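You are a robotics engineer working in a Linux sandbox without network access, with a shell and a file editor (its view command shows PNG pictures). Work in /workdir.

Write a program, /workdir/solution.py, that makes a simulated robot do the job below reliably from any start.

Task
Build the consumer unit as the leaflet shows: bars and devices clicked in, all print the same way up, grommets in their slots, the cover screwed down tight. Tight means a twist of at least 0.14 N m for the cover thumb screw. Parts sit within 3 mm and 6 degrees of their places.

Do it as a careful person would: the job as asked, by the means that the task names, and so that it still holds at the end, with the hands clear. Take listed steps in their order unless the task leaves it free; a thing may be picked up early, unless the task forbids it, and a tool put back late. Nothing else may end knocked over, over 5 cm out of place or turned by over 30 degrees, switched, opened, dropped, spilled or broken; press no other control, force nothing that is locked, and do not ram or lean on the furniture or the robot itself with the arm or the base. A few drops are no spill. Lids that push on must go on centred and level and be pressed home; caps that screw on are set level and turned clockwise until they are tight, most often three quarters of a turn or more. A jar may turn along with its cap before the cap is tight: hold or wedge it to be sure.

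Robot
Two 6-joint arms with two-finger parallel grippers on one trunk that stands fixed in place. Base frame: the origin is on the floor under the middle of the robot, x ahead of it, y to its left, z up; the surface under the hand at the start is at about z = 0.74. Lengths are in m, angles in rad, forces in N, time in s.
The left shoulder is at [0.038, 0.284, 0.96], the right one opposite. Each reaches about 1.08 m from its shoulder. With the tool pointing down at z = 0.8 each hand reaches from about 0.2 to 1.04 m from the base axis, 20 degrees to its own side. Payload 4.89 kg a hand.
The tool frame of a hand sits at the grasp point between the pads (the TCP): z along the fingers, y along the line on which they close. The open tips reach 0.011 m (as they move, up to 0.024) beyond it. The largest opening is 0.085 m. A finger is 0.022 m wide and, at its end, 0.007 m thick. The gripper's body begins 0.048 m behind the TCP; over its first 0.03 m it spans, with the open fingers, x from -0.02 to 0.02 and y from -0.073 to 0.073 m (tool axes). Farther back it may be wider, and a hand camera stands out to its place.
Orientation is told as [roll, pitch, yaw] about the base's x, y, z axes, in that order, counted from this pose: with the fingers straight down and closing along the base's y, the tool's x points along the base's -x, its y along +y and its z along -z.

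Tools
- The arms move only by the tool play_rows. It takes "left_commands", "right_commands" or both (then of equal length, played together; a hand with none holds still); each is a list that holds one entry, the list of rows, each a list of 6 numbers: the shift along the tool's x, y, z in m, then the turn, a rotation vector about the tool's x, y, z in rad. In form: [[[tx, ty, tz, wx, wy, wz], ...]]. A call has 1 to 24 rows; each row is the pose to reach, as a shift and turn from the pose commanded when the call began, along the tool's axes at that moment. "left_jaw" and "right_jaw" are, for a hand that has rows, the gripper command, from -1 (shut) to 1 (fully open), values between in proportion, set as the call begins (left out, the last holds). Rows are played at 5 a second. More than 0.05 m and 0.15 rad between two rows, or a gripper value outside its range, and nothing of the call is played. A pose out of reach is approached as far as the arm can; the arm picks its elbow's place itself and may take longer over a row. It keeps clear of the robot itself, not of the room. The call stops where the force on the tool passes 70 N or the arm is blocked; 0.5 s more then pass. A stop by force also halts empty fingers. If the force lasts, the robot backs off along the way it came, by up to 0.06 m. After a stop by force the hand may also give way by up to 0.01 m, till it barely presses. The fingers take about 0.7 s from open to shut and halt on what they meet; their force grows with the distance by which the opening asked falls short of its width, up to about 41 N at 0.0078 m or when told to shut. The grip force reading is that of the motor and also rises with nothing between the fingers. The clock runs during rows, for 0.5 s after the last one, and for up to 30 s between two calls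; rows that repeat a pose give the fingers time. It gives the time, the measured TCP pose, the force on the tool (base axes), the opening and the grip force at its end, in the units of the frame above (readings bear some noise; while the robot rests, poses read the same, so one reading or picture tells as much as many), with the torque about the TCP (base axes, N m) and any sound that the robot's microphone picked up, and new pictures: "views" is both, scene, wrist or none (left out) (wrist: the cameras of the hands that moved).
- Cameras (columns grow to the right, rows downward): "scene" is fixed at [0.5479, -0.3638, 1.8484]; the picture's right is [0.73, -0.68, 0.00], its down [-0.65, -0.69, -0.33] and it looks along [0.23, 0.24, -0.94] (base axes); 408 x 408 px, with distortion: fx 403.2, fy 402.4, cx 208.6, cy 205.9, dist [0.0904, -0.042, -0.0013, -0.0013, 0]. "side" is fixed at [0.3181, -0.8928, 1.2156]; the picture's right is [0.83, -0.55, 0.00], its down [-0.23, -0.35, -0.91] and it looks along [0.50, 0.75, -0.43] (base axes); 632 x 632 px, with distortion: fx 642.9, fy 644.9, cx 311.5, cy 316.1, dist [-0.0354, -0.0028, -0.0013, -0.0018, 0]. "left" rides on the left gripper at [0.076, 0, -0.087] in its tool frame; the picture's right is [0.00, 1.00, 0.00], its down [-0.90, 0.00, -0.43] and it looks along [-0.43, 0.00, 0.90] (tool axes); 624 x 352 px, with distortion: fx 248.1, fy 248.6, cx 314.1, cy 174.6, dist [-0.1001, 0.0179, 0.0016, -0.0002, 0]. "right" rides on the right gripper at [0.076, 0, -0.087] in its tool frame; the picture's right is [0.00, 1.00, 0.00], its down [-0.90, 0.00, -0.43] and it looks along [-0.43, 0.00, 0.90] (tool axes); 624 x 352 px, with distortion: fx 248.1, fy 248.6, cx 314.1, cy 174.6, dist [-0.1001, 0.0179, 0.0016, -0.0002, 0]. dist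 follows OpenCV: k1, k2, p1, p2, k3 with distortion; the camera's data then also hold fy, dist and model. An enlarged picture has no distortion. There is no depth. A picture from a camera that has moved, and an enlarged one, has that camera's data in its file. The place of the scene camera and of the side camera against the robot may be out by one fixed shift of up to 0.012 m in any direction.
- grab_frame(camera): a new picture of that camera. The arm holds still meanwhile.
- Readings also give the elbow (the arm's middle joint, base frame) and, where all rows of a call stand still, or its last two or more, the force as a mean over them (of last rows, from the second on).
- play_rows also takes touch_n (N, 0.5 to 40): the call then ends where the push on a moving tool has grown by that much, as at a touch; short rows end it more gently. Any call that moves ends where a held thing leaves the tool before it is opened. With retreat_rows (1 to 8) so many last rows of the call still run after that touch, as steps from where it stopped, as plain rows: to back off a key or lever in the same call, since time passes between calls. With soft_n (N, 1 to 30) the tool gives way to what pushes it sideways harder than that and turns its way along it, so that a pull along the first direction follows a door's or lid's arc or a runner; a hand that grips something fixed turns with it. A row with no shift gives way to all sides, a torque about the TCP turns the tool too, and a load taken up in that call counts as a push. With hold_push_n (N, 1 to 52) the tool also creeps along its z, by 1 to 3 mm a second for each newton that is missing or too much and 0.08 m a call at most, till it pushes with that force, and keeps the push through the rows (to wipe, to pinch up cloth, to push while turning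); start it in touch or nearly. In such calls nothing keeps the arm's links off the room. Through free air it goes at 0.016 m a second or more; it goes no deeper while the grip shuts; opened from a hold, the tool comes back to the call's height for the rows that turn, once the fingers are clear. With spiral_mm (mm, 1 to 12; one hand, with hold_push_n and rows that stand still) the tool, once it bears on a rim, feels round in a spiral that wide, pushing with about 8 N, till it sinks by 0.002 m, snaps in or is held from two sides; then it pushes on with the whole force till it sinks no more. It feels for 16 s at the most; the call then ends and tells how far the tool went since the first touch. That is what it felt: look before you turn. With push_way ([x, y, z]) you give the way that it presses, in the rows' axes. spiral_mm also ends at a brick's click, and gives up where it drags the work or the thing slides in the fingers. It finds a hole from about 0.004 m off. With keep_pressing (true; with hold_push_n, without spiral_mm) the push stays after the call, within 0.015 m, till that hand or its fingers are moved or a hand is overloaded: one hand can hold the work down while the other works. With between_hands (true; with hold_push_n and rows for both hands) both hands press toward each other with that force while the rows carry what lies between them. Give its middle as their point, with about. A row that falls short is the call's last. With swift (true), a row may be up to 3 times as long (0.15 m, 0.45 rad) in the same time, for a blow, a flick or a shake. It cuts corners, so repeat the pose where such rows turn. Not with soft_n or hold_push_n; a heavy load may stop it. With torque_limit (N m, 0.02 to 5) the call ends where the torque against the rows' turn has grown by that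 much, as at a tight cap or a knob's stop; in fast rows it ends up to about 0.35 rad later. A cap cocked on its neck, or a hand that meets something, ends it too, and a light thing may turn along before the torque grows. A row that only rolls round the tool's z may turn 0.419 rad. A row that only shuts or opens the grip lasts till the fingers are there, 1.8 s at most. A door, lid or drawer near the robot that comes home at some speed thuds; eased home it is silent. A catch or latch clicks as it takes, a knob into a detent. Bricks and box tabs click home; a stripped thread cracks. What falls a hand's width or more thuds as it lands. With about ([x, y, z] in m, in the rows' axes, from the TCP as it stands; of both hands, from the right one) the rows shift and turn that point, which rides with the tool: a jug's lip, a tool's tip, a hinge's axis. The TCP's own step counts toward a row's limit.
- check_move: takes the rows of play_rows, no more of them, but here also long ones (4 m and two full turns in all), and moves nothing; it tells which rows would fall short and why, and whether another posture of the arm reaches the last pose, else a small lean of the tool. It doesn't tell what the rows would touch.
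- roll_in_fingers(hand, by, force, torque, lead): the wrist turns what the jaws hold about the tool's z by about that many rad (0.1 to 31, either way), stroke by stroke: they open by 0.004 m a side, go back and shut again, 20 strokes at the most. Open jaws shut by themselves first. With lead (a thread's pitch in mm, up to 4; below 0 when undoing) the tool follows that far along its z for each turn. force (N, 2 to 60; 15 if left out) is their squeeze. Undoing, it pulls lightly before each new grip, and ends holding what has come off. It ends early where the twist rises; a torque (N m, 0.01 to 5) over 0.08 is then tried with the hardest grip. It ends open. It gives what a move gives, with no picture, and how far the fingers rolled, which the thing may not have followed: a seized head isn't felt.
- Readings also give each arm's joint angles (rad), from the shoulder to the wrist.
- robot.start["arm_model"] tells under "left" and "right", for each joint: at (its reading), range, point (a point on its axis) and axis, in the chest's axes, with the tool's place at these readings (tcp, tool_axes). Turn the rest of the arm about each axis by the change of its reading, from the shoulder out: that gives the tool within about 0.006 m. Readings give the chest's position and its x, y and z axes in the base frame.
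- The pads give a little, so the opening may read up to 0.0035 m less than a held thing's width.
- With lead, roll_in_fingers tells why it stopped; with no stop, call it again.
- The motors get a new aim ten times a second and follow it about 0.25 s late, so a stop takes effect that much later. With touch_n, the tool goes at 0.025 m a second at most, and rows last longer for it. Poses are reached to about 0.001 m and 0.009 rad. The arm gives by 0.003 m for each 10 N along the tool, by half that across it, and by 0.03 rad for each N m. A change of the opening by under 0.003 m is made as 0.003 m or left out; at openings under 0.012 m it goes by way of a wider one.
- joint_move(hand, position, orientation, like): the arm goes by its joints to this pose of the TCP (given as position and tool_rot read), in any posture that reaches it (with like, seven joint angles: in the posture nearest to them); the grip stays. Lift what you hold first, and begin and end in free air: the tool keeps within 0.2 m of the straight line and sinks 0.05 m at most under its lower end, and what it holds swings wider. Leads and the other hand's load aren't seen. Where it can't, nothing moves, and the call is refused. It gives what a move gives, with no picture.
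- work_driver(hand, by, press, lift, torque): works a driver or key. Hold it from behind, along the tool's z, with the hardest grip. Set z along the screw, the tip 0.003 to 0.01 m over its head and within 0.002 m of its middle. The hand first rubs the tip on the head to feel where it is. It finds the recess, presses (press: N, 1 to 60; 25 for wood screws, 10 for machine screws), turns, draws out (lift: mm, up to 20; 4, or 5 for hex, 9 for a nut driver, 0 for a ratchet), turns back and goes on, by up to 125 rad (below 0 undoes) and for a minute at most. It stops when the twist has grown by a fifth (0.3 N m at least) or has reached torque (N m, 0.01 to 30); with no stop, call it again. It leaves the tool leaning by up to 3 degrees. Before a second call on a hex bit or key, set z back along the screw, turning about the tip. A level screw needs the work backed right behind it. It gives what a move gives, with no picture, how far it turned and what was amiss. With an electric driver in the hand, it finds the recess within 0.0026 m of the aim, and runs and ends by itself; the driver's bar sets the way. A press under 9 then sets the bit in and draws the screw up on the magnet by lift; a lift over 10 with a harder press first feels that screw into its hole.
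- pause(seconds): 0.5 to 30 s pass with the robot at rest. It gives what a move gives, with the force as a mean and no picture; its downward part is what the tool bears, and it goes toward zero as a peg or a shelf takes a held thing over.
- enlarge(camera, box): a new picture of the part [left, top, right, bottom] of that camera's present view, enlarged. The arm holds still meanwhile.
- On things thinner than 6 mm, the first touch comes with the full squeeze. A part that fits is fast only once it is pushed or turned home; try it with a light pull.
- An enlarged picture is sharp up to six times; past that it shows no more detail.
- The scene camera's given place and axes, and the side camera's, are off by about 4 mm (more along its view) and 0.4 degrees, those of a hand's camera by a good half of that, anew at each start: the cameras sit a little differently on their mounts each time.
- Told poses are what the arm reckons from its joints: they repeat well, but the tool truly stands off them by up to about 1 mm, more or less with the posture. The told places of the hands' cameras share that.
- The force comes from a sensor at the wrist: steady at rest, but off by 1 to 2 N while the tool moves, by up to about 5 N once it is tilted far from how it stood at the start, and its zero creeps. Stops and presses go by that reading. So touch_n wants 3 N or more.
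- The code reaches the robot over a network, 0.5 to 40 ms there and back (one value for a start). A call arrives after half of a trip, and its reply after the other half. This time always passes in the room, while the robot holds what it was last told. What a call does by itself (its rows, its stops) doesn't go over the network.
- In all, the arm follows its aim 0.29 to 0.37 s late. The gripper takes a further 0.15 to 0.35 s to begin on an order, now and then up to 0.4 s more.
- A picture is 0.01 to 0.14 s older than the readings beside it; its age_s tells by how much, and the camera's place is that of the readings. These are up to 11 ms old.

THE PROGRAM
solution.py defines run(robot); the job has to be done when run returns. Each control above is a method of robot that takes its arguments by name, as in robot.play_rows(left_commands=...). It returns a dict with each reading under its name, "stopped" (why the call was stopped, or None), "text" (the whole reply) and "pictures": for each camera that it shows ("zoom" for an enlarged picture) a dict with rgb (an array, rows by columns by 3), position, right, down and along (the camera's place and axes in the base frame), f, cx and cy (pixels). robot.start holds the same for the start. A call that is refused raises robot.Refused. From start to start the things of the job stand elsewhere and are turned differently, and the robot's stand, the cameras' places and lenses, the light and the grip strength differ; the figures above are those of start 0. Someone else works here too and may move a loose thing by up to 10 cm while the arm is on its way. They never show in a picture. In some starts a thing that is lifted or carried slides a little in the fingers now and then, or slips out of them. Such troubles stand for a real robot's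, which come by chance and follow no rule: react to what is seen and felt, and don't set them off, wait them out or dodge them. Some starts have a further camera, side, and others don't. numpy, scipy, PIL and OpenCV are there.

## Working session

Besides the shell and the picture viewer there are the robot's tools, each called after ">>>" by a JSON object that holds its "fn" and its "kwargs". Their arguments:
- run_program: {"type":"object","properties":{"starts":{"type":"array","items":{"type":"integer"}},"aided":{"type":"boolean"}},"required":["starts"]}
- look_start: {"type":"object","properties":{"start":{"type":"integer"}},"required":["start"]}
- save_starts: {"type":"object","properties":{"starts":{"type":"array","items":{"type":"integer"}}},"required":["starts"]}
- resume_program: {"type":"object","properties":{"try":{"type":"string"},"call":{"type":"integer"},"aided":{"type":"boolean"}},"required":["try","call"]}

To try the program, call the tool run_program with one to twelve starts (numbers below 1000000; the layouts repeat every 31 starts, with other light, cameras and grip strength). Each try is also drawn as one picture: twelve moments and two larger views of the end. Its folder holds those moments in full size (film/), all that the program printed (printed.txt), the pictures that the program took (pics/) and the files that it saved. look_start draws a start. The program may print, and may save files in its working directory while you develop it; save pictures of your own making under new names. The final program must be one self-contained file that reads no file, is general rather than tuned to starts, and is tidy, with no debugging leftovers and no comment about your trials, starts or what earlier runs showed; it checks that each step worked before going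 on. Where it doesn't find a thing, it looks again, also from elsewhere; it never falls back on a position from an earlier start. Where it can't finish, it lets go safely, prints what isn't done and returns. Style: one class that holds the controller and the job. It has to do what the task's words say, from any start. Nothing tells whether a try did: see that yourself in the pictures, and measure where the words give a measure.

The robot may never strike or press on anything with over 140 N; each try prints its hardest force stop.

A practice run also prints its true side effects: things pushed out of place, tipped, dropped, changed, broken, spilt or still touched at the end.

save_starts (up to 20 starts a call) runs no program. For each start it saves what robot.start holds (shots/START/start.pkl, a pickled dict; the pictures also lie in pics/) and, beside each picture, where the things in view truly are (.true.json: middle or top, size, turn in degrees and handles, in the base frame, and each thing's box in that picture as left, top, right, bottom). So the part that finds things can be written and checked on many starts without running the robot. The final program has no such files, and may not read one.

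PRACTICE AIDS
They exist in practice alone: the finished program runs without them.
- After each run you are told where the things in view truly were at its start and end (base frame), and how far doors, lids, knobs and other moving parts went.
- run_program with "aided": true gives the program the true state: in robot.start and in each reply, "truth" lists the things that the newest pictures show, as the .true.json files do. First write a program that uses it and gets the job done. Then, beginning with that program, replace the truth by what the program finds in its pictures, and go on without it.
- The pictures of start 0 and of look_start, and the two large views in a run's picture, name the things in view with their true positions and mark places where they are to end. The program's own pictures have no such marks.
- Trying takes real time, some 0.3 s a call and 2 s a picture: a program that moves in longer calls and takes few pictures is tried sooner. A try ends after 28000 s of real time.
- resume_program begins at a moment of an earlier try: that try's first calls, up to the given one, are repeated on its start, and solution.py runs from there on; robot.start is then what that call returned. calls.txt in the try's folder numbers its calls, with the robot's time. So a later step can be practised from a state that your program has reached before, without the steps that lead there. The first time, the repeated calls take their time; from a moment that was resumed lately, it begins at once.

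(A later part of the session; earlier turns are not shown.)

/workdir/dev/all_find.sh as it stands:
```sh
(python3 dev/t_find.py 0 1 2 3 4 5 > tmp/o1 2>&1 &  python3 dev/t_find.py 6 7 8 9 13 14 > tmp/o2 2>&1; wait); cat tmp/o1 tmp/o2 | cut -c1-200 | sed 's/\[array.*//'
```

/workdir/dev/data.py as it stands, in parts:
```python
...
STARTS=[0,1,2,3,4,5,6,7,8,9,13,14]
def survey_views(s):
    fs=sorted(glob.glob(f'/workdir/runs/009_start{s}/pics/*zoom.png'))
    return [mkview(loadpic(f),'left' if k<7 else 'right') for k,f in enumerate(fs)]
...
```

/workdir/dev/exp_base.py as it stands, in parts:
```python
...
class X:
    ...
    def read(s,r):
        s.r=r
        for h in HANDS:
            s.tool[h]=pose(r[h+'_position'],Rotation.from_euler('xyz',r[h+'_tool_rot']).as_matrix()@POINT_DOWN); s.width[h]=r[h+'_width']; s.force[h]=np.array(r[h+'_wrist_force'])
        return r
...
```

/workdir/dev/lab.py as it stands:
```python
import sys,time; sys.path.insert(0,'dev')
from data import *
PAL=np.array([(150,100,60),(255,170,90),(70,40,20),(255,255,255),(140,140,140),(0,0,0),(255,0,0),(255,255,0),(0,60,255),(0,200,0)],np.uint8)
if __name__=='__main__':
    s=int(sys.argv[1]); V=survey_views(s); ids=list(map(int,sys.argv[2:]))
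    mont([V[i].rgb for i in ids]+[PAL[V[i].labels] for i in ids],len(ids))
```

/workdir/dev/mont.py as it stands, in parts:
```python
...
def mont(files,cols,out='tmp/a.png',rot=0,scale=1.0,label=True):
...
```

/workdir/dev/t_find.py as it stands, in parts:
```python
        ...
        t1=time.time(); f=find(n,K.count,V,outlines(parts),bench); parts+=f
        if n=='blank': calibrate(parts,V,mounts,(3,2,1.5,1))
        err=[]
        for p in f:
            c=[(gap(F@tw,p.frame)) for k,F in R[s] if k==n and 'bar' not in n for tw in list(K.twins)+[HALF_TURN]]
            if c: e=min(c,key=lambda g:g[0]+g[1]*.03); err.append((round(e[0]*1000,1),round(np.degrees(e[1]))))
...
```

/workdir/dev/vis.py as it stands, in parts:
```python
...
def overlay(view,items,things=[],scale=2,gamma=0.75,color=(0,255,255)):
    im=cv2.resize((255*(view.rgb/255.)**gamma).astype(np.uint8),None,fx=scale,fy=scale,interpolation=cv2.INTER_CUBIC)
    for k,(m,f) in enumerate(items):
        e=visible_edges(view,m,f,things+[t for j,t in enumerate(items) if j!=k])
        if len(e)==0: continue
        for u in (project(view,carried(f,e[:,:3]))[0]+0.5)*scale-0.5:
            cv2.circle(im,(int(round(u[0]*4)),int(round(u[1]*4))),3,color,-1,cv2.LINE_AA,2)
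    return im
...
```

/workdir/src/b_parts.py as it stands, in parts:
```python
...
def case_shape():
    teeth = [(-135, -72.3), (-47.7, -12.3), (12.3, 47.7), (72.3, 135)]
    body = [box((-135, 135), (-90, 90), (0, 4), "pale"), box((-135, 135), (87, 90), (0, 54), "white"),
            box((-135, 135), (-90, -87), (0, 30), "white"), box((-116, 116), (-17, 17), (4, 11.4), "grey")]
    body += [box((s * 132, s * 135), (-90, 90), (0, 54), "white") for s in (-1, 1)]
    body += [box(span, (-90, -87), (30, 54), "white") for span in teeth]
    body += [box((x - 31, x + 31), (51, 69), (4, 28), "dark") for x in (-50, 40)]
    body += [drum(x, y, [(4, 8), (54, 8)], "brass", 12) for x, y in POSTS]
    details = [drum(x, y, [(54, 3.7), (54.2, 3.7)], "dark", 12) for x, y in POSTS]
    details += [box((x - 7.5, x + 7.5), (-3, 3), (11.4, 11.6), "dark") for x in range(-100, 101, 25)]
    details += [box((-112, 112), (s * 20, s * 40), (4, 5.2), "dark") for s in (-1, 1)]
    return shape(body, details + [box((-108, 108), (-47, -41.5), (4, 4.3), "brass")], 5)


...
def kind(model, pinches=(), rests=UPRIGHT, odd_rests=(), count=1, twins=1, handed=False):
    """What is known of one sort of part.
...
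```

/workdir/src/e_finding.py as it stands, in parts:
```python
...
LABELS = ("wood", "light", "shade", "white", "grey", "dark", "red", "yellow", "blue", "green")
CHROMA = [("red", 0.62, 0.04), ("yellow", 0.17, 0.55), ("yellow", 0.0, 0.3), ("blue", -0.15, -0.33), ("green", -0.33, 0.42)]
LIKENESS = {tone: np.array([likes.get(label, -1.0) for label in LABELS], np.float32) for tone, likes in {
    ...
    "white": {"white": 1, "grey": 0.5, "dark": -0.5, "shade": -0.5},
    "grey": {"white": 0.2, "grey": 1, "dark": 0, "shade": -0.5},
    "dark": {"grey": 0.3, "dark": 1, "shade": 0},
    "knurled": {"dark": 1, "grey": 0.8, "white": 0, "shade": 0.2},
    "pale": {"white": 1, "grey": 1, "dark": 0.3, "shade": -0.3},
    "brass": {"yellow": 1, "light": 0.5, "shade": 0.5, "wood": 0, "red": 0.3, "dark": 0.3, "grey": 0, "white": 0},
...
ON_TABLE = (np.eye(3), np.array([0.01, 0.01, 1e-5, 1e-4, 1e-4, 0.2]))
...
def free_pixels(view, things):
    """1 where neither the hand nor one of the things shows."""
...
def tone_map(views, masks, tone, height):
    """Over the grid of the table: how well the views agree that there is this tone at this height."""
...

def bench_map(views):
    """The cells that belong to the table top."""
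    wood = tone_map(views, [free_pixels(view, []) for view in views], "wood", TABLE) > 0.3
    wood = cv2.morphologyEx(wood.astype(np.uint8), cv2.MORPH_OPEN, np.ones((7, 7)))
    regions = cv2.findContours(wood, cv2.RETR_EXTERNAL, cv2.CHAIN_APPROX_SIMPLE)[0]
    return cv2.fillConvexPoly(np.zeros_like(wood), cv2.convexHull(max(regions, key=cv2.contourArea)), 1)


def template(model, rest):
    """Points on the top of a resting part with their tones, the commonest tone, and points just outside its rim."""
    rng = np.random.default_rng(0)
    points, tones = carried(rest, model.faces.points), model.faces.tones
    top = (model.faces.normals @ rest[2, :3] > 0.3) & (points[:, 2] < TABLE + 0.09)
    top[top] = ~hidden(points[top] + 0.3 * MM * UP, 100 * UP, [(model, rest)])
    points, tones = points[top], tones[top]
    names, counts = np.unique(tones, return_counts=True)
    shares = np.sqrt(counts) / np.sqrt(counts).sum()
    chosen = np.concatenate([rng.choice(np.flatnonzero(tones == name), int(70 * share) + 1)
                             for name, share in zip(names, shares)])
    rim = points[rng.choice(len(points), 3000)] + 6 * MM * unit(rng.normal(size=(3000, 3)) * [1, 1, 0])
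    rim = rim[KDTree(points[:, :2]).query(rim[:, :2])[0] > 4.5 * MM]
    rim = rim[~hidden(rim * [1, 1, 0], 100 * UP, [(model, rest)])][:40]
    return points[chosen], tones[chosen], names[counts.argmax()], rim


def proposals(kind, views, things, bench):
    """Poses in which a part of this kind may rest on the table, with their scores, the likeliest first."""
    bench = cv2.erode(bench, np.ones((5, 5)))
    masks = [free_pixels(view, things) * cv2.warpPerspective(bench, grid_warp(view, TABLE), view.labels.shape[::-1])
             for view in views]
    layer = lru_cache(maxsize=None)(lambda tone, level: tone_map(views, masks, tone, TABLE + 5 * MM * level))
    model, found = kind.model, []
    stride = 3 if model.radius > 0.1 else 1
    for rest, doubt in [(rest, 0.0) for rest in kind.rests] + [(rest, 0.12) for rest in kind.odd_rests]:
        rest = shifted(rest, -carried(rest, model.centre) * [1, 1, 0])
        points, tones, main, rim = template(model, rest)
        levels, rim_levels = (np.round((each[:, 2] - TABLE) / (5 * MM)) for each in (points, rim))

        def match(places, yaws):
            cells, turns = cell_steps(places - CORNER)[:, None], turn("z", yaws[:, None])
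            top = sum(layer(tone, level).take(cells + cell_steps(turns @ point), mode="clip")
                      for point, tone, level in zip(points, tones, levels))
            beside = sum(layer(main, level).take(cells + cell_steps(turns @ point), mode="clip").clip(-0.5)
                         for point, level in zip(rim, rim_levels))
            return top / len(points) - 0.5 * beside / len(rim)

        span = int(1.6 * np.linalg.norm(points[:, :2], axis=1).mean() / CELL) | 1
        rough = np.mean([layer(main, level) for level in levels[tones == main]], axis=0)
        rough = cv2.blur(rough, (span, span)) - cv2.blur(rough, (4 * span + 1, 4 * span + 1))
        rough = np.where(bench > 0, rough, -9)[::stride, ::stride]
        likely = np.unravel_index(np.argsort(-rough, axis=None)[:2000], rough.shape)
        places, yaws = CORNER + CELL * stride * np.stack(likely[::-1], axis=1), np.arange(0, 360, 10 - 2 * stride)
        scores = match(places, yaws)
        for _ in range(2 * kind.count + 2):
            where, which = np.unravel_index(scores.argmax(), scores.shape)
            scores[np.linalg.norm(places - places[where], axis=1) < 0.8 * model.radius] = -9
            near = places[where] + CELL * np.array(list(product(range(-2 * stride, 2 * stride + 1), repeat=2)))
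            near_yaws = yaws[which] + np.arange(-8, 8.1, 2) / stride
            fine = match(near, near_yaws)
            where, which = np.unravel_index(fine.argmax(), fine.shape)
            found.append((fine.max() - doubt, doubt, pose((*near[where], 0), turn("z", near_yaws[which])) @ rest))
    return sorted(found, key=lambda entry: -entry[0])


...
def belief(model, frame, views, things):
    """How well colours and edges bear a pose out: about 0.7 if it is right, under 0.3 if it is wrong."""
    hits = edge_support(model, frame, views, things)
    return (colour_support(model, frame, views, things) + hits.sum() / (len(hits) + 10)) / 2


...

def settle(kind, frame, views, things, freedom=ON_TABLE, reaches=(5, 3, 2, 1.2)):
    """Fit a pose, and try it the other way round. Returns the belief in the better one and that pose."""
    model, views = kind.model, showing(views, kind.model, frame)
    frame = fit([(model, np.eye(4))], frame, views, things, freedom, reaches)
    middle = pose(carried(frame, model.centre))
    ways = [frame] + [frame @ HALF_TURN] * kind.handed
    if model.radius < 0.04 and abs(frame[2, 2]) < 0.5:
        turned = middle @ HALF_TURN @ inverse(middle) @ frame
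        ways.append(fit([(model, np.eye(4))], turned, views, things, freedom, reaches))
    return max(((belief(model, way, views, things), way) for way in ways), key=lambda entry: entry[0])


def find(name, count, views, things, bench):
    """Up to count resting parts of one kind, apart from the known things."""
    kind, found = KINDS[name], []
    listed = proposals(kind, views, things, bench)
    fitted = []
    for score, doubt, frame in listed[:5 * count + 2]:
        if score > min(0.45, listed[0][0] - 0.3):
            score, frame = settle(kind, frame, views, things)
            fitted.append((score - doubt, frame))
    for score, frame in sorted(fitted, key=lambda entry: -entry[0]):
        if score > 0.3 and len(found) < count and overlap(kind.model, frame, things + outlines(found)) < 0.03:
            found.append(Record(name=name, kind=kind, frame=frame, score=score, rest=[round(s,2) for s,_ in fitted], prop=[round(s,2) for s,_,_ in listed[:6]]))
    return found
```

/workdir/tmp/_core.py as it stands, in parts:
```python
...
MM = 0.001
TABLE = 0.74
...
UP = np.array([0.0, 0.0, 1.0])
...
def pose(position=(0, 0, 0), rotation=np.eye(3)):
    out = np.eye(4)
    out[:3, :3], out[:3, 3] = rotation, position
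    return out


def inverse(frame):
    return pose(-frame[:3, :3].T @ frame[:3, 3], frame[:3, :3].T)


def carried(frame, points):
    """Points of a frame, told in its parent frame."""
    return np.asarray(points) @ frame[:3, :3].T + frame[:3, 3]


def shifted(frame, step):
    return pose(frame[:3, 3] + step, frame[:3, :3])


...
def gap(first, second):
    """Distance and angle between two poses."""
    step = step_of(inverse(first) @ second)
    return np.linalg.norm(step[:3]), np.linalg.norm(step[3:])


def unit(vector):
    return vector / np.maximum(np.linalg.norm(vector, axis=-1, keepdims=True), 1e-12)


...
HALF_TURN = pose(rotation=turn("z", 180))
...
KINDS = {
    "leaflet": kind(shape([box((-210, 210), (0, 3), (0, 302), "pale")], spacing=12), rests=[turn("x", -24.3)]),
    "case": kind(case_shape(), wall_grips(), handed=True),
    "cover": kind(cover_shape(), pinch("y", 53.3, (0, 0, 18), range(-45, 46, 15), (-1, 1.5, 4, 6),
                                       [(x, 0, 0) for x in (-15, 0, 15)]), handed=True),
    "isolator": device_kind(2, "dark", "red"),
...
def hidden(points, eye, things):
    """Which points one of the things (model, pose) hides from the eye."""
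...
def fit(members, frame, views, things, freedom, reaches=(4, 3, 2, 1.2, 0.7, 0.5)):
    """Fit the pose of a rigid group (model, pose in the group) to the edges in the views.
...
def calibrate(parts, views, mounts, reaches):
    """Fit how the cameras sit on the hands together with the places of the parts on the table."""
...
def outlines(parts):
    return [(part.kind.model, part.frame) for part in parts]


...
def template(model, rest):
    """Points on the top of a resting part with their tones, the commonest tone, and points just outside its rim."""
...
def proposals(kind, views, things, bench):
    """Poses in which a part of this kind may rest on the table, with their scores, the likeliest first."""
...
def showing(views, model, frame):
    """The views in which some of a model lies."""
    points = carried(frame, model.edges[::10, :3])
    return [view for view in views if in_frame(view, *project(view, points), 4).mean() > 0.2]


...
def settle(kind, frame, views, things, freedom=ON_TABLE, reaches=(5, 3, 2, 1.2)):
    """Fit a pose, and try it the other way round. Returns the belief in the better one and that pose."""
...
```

View /workdir/tmp/a.png

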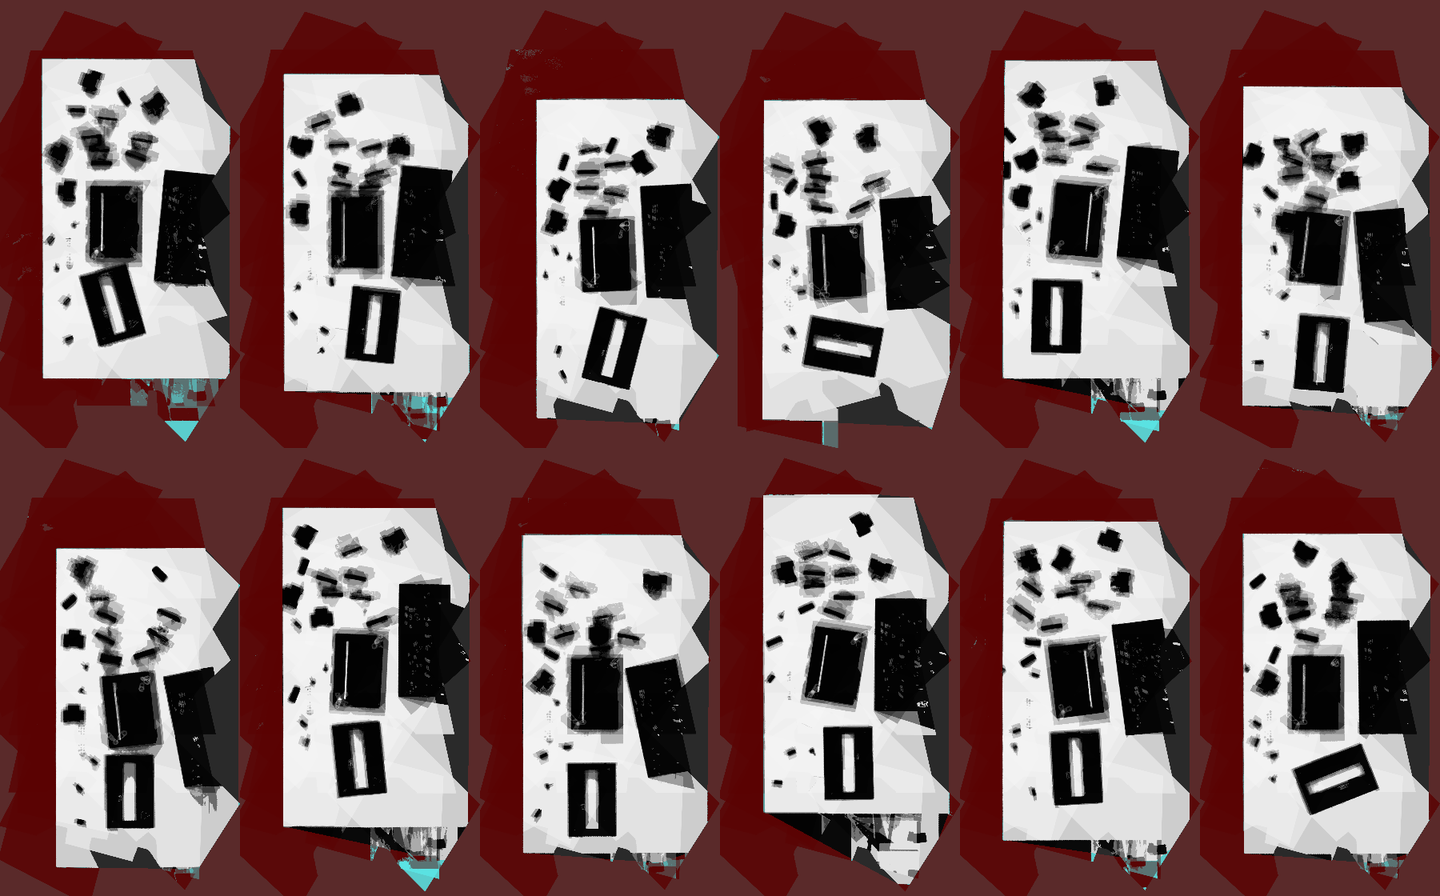

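```bash
cd /workdir && python3 - <<'E'
s=open('src/e_finding.py').read()
a=s.index('def bench_map'); b=s.index('def template')
s=s[:a]+'''def bench_map(views):
    """The cells that belong to the table top, judged from the wood along its front."""
    wood = tone_map(views, [free_pixels(view, []) for view in views], "wood", TABLE) > 0.3
    wood = cv2.morphologyEx(wood.astype(np.uint8), cv2.MORPH_OPEN, np.ones((7, 7)))
    front = np.argmax(wood.sum(axis=0) > 0.4 * wood.sum(axis=0).max())
    rows = np.flatnonzero(wood[:, front:front + 50].any(axis=1))
    bench = np.zeros_like(wood)
    bench[rows[0]:rows[-1] + 1, front:-30] = 1
    return bench


'''+s[b:]
s=s.replace('''        rough = np.where(bench > 0, rough, -9)''','''        rough += 2 * (rough - cv2.dilate(rough, np.ones((span, span))))
        rough = np.where(bench > 0, rough, -9)''')
s=s.replace('("blue", -0.15, -0.33)','("blue", -0.18, -0.4)').replace('"grey": {"white": 0.2, "grey": 1, "dark": 0,','"grey": {"white": 0.2, "grey": 1, "dark": 0.3,')
s=s.replace("bench = cv2.erode(bench, np.ones((5, 5)))","bench = cv2.erode(bench, np.ones((3, 3)))")
s=s.replace('''    return found
''','''    if 0 < len(found) < count:
        found += find(name, count - len(found), views, things + outlines(found), bench)
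    return found
''').replace("score > 0.3 and len(found) < count","score > max(0.3, max(s for s, _ in fitted) - 0.2) and len(found) < count")
open('src/e_finding.py','w').write(s)
E
bash dev/all_find.sh
```

```text
0 time 26 min score (0.47, 'red breaker') 
1 time 26 min score (0.44, 'screw') 
2 time 23 min score (0.64, 'green breaker') 
3 blank BAD [0.71, 0.59] [0.9 1.  6.4 1. ] [0.71 0.71 0.59 0.37 0.21 0.3  0.01 0.37 0.19 0.01] [1.02 1.   0.87 0.6  0.58 0.54] 2.9
3 time 24 min score (0.59, 'blank') 
4 red breaker BAD [0.51] [4.2 0. ] [ 0.51  0.01 -0.02] [ 0.35  0.16  0.08 -0.01 -0.05 -0.06] 2.5
4 time 25 min score (0.51, 'red breaker') 
5 case BAD [] []   1.5
5 cover BAD [0.68] [4.3 0. ] [0.68] [ 0.54  0.07 -0.1  -0.11] 0.8
5 time 28 min score (0.46, 'blue breaker') 
6 time 26 min score (0.56, 'green breaker') 
7 grommet BAD [0.63, 0.57, 0.53] [0.4 1.  0.4 6.  1.4 9. ] [0.63 0.41 0.38 0.47 0.53 0.57 0.48 0.48 0.44] [0.7  0.7  0.67 0.66 0.65 0.65] 1.2
7 time 24 min score (0.53, 'grommet') 
8 time 28 min score (0.44, 'screw') 
9 time 23 min score (0.62, 'green breaker') 
13 time 24 min score (0.41, 'screw') 
14 time 24 min score (0.4, 'yellow breaker') 
```

```bash
cd /workdir && cat > tmp/t.py <<'E'
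import sys,time; sys.path.insert(0,'dev')
from lab import *
R=pickle.load(open('tmp/truefit.pkl','rb'))
for s in STARTS:
    V=survey_views(s); P,mounts,bench=pickle.load(open(f'tmp/found{s}.pkl','rb'))
    T=[F for k,F in R[s] if k=='case'][0]; th=[(KINDS[n].model,F) for n,F in P if n=='leaflet']
    L=proposals(KINDS['case'],V,th,bench); F=L[0][2]; out=[]
    for re in((5,3,2,1.2),(12,8,5,3,2)):
        sc,G=settle(KINDS['case'],F,V,th,reaches=re); out+=[sc,*(G[:2,3]-T[:2,3])*1000]
    print(s,np.round([l[0] for l in L],2),((F[:2,3]-T[:2,3])*1000).round(),np.degrees(gap(F,T)[1]).round(),np.round(out,2))
E
python3 tmp/t.py
```

```text
0 [0.63 0.36 0.19 0.06] [ 1. -1.] 0.0 [ 0.71 -0.09 -0.23  0.71 -0.1  -0.24]
1 [0.63 0.17 0.11 0.02] [-2. -3.] 0.0 [ 0.57 -0.02 -2.81  0.58  0.29 -0.85]
2 [ 0.7   0.17  0.08 -0.03] [-2. -1.] 0.0 [ 0.72 -0.48 -0.54  0.72 -0.4  -0.52]
3 [ 0.65  0.18  0.02 -0.12] [-1.  1.] 1.0 [0.67 0.39 2.05 0.67 0.5  2.65]
4 [ 0.63  0.2  -0.04 -0.21] [2. 0.] 179.0 [0.62 1.47 1.5  0.62 0.97 1.76]
5 [ 0.51  0.32  0.18 -0.01] [18. 15.] 25.0 [ 0.23 17.62 15.86  0.23 18.37 14.72]
6 [0.55 0.39 0.21 0.21] [-5. -4.] 178.0 [ 0.58 -1.44 -0.54  0.69 -0.1   0.12]
7 [ 0.72  0.29  0.24 -0.06] [0. 1.] 0.0 [ 0.72 -0.01 -0.14  0.72 -0.   -0.08]
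8 [0.63 0.24 0.19 0.02] [0. 3.] 1.0 [ 0.68  0.09 -0.04  0.68  0.07 -0.07]
9 [ 0.73  0.2   0.02 -0.06] [ 0. -1.] 1.0 [ 0.72 -0.34 -0.24  0.72 -0.29 -0.25]
13 [0.63 0.3  0.19 0.01] [-2.  1.] 0.0 [ 0.71 -0.12 -0.39  0.71 -0.05 -0.42]
14 [0.6  0.21 0.06 0.01] [0. 2.] 0.0 [0.62 0.26 2.35 0.63 0.19 2.19]
```

```bash
cd /workdir && python3 - <<'E'
s=open('src/e_finding.py').read()
s=s.replace("    stride = 3 if model.radius > 0.1 else 1\n","    stride, tried, yaw_step = (4, 6000, 5) if model.radius > 0.1 else (1, 2000, 10)\n")
s=s.replace("[:2000], rough.shape)","[:tried], rough.shape)").replace("np.arange(0, 360, 10 - 2 * stride)","np.arange(0, 360, yaw_step)").replace("np.arange(-8, 8.1, 2) / stride","yaw_step * np.linspace(-1, 1, 9)")
s=s.replace("def settle(kind, frame, views, things, freedom=ON_TABLE, reaches=(5, 3, 2, 1.2)):","def settle(kind, frame, views, things, freedom=ON_TABLE):")
s=s.replace("    frame = fit([(model, np.eye(4))], frame, views, things, freedom, reaches)\n","    reaches = (10, 7, 5, 3, 2, 1.2) if model.radius > 0.1 else (6, 4, 3, 2, 1.2)\n    frame = fit([(model, np.eye(4))], frame, views, things, freedom, reaches)\n")
open('src/e_finding.py','w').write(s)
s=open('dev/t_find.py').read()
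s=s.replace("        if n=='blank': calibrate(parts,V,mounts,(3,2,1.5,1))\n","""        if n in('isolator','blank'): calibrate(parts[1:],V,mounts,(4,3,2,1.5,1))
""").replace("        err=[]\n","""    for p in parts: p.score,p.frame=settle(p.kind,p.frame,V,outlines([q for q in parts if q is not p]))
    calibrate(parts[1:],V,mounts,(2,1.5,1,1))
    for n,K in KINDS.items():
        f=[p for p in parts if p.name==n]; err=[]
""").replace("list(K.twins)+[HALF_TURN]","list(K.twins)+[HALF_TURN]")
open('dev/t_find.py','w').write(s)
E
(python3 dev/t_find.py 0 1 2 3 4 5 > tmp/o1 2>&1 &  python3 dev/t_find.py 6 7 8 9 13 14 > tmp/o2 2>&1; wait); cat tmp/o1 tmp/o2 | cut -c1-200 | sed 's/array//g'
```

```text
0 time 35 min score (0.33, 'screw') [([-0.7, -0. , -0.6, -2.1,  2.2,  1.6]), ([ 0.7, -0.6,  4.4, -1.4, -5. ,  1.8])]
1 time 32 min score (0.52, 'screw') [([ 2. , -0.6, -2.1, -1.3,  2.9, -0.1]), ([ 0.8, -1.1, -2.2,  7.2, -1.4,  3.2])]
2 time 33 min score (0.7, 'grommet') [([-1.2, -0. , -1.8, -3. ,  4.3, -2.3]), ([-0.4, -2.5, -1.6, -2.7,  0.9,  1.4])]
3 time 32 min score (0.51, 'screw') [([-0.2,  1.1,  3. ,  1.1, -3.6,  1.8]), ([-0.9, -0.9, -0.1, -0.1,  6.6, -2.5])]
4 time 33 min score (0.65, 'screw') [([ 1.1,  2. ,  0.8, -2.2, -3.3, -1.3]), ([ 2.5, -0.4, -2.6,  2. ,  1.9, -1.3])]
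5 case BAD [] []   5.1
5 RCD BAD [0.8] [4.8 7. ] [0.8  0.58 0.32 0.26 0.25 0.37 0.41] [0.91 0.78 0.6  0.58 0.53 0.52] 5.1
5 green breaker BAD [0.8] [1.1 1. ] [ 0.79 -0.15 -0.05 -0.13 -0.08 -0.12] [0.53 0.36 0.35 0.34 0.34 0.28] 5.1
5 grommet BAD [0.72, 0.72, 0.65] [  2.3   0.    1.6   1.  128.9  18. ] [0.72 0.64 0.49 0.33 0.54 0.72 0.59 0.47 0.64 0.48 0.47 0.36 0.46 0.64 0.55 0.16 0.33] [0.82 0.82 0.81 0.8  0.78 0.77] 5.1
5 time 34 min score (0.65, 'grommet') [([ 2. ,  1.6,  8.3,  2. ,  0.6, -0.6]), ([-1.1, -0.3, -1.9,  1.6,  0.8,  6.3])]
6 time 33 min score (0.65, 'isolator') [([-0.1,  1. , -0. ,  5.7, -2. , -0.7]), ([-0.6, -0.3, -4. ,  1.9, -0.3, -1.5])]
7 time 32 min score (0.61, 'screw') [([ 1.8, -0.7, -2.2, -0.1,  0.6, -3.1]), ([-0.8,  1.8, -0.2,  1.4,  0.2,  1. ])]
8 time 35 min score (0.45, 'screw') [([ 1.6,  0.4, -2.2,  2. , -3.1, -0.7]), ([-0.3, -2.5,  3.2,  3.5, -0.8,  1.7])]
9 time 31 min score (0.71, 'screw') [([ 1.1, -0.3, -4.4, -5.6,  2.7, -0.6]), ([-1.3,  1. , -1.9,  1.4, -0.4,  1.7])]
13 time 35 min score (0.43, 'screw') [([-1. ,  0.4,  1.2, -0.6,  1.7, -1.9]), ([ 0.3,  1.9, -0.8,  4.1,  2.6,  0.3])]
14 time 32 min score (0.6, 'green breaker') [([ 0.1, -2.4, -0.4,  0.5,  1.1, -3.3]), ([-0.6,  1.8, -0.8, -5.8,  3.5, -0.3])]
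```

```bash
cd /workdir && cat > tmp/t.py <<'E'
import sys,time; sys.path.insert(0,'dev')
from lab import *
R=pickle.load(open('tmp/truefit.pkl','rb'))
s=5;V=survey_views(s); T=[F for k,F in R[s] if k=='case'][0]; m=KINDS['case'].model
vs=showing(V,m,T)
mont([overlay(v,[(m,T)],scale=1) for v in vs[:4]]+[PAL[v.labels] for v in vs[:4]],4,scale=.75)
p,t,main,rim=template(m,KINDS['case'].rests[0]); print(main,np.unique(t,return_counts=True),(rim[:,2]-TABLE).round(3))
E
python3 tmp/t.py
```

```text
pale (array(['brass', 'dark', 'grey', 'pale', 'white'], dtype='<U5'), array([ 7, 18, 14, 26,  8])) [0.054 0.004 0.054 0.054 0.054 0.054 0.054 0.054 0.054 0.004 0.054 0.054 0.054 0.054 0.054 0.054 0.054 0.054 0.054 0.054 0.054 0.004 0.054 0.054 0.054 0.054 0.054 0.054 0.054 0.054 0.054 0.054 0.054
 0.054 0.054 0.004 0.054 0.054 0.054 0.004]
```

View /workdir/tmp/a.png

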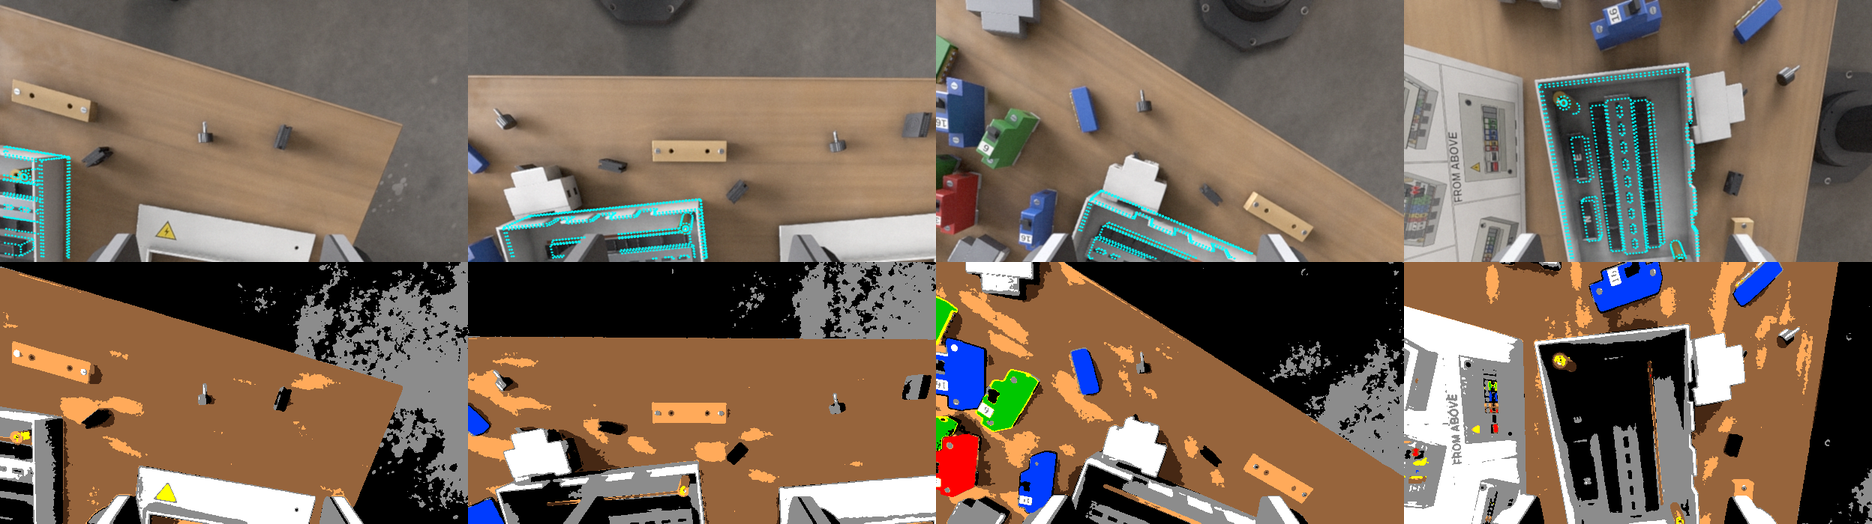

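```bash
cd /workdir && python3 - <<'E'
s=open('src/b_parts.py').read()
s=s.replace('(0, 4), "pale")','(0, 4), "neutral")').replace('(4, 11.4), "grey")','(4, 11.4), "pale")')
open('src/b_parts.py','w').write(s)
s=open('src/e_finding.py').read()
s=s.replace('''    "pale": {''','''    "neutral": {"white": 1, "grey": 1, "dark": 1, "shade": 0},
    "pale": {''')
a=s.index('def template'); b=s.index('def proposals')
s=s[:a]+'''def template(model, rest):
    """Points on a resting part with their tones, the commonest tone, and points just outside its rim."""
    rng = np.random.default_rng(0)
    points, tones = carried(rest, model.faces.points), model.faces.tones
    upward, low = model.faces.normals @ rest[2, :3], points[:, 2] < TABLE + 0.09
    top = low & (upward > 0.3)
    top[top] = ~hidden(points[top] + 0.3 * MM * UP, 100 * UP, [(model, rest)])
    used = top | low & (np.abs(upward) < 0.3) & (points[:, 2] > TABLE + 0.02) & (rng.random(len(points)) < 0.3)
    names, counts = np.unique(tones[used], return_counts=True)
    shares = np.sqrt(counts) / np.sqrt(counts).sum()
    chosen = np.concatenate([rng.choice(np.flatnonzero(used & (tones == name)), int(70 * share) + 1)
                             for name, share in zip(names, shares)])
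    rim = rng.choice(points[top], 3000) + 6 * MM * unit(rng.normal(size=(3000, 3)) * [1, 1, 0])
    rim = rim[KDTree(points[top, :2]).query(rim[:, :2])[0] > 4.5 * MM]
    rim = rim[~hidden(rim * [1, 1, 0], 100 * UP, [(model, rest)])][:40]
    return points[chosen], tones[chosen], names[counts.argmax()], rim


'''+s[b:]
open('src/e_finding.py','w').write(s)
E
bash dev/all_find.sh
```

```text
0 case BAD [0.6] [15.2  0. ] [0.58 0.23] [0.56 0.28 0.22 0.09] 8.6
0 time 47 min score (0.48, 'screw') 
1 time 46 min score (0.49, 'screw') 
2 time 39 min score (0.58, 'grommet') 
3 time 42 min score (0.5, 'screw') 
4 time 45 min score (0.65, 'screw') 
5 RCD BAD [0.8] [4.6 7. ] [0.8  0.8  0.27 0.12] [0.85 0.74 0.47 0.45 0.43 0.4 ] 6.5
5 time 41 min score (0.65, 'grommet') 
6 time 43 min score (0.65, 'isolator') 
7 time 42 min score (0.61, 'screw') 
8 time 45 min score (0.45, 'screw') 
9 time 41 min score (0.71, 'screw') 
13 time 43 min score (0.3, 'screw') 
14 time 43 min score (0.6, 'green breaker') 
```

```bash
cd /workdir && python3 - <<'E'
s=open('src/e_finding.py').read()
a=s.index('def settle'); b=s.index('def find')
s=s[:a]+'''def settle(kind, frame, views, things, freedom=ON_TABLE, jumps=()):
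    """Fit a pose, also from a jump aside and the other way round. Returns the best belief and its pose."""
    model, views = kind.model, showing(views, kind.model, frame)
    middle = pose(carried(frame, model.centre))
    starts = [frame] + [shifted(frame, jump * MM * side * axis) for jump in jumps for side in (-1, 1)
                        for axis in frame[:3, :2].T]
    if model.radius < 0.04 and abs(frame[2, 2]) < 0.5:
        starts.append(middle @ HALF_TURN @ inverse(middle) @ frame)
    ways = [fit([(model, np.eye(4))], start, views, things, freedom, (6, 4, 3, 2, 1.2)) for start in starts]
    ways += [way @ HALF_TURN for way in ways if kind.handed]
    return max(((belief(model, way, views, things), way) for way in ways), key=lambda entry: entry[0])


'''+s[b:]
s=s.replace('''            score, frame = settle(kind, frame, views, things)
''','''            score, frame = settle(kind, frame, views, things, jumps=[12] if name == "case" else [])
''')
open('src/e_finding.py','w').write(s)
E
python3 dev/t_find.py 0 | cut -c1-150
```

```text
0 leaflet  [0.69] [] [0.62 0.3  0.28] [0.9  0.7  0.55 0.42] 6.4
0 case  [0.82] [0.2 0. ] [0.78 0.23] [0.56 0.28 0.22 0.09] 6.4
0 cover  [0.85] [0.6 0. ] [0.82] [ 0.73 -0.02 -0.05 -0.06] 6.4
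0 isolator  [0.65] [1.2 0. ] [0.61 0.6 ] [0.7  0.53 0.33 0.25 0.22 0.22] 6.4
0 RCD  [0.75] [0.9 0. ] [0.73 0.73 0.39 0.47 0.49] [0.82 0.72 0.51 0.49 0.48 0.41] 6.4
0 red breaker  [0.7] [0.9 0. ] [0.7] [0.45 0.13 0.13 0.1  0.08 0.05] 6.4
0 yellow breaker  [0.73] [0.3 2. ] [ 0.72 -0.01  0.05 -0.01 -0.01] [0.42 0.19 0.15 0.13 0.12 0.11] 6.4
0 blue breaker  [0.81, 0.73] [0.1 0.  1.2 1. ] [0.69 0.81 0.03 0.08] [0.56 0.53 0.3  0.29 0.24 0.2 ] 6.5
0 green breaker  [0.77, 0.75] [0.7 0.  1.  1. ] [0.75 0.77 0.1  0.09 0.05] [0.53 0.53 0.32 0.26 0.26 0.2 ] 6.5
0 blank  [0.87, 0.86] [0.8 1.  1.3 0. ] [0.87 0.85 0.87 0.85 0.49 0.48] [1.03 1.01 0.99 0.96 0.59 0.54] 6.5
0 blue bar  [0.71] [] [0.71 0.34] [0.88 0.55 0.12 0.09 0.03 0.01] 6.5
0 green bar  [0.77] [] [0.77 0.48] [0.87 0.66 0.32 0.12 0.02 0.  ] 6.5
0 stand  [0.79] [] [0.79 0.44 0.39] [0.6  0.36 0.35 0.29] 6.5
0 grommet  [0.69, 0.66, 0.66] [1.  0.  0.7 0.  0.4 0. ] [0.65 0.53 0.69 0.66 0.43 0.51 0.37 0.39 0.48 0.23 0.41 0.42 0.42 0.45 0.36 0.08 0.19] [0.74 0
0 screw  [0.71, 0.49] [] [0.7  0.38 0.5  0.31 0.3  0.51 0.26 0.19 0.3  0.44 0.4  0.2 ] [0.6  0.58 0.56 0.56 0.55 0.51] 6.5
0 time 39 min score (0.49, 'screw') [array([-0.7, -0. , -0.6, -2.1,  2.3,  1.6]), array([ 0.7, -0.6,  4.4, -1.4, -5. ,  1.8])]
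```

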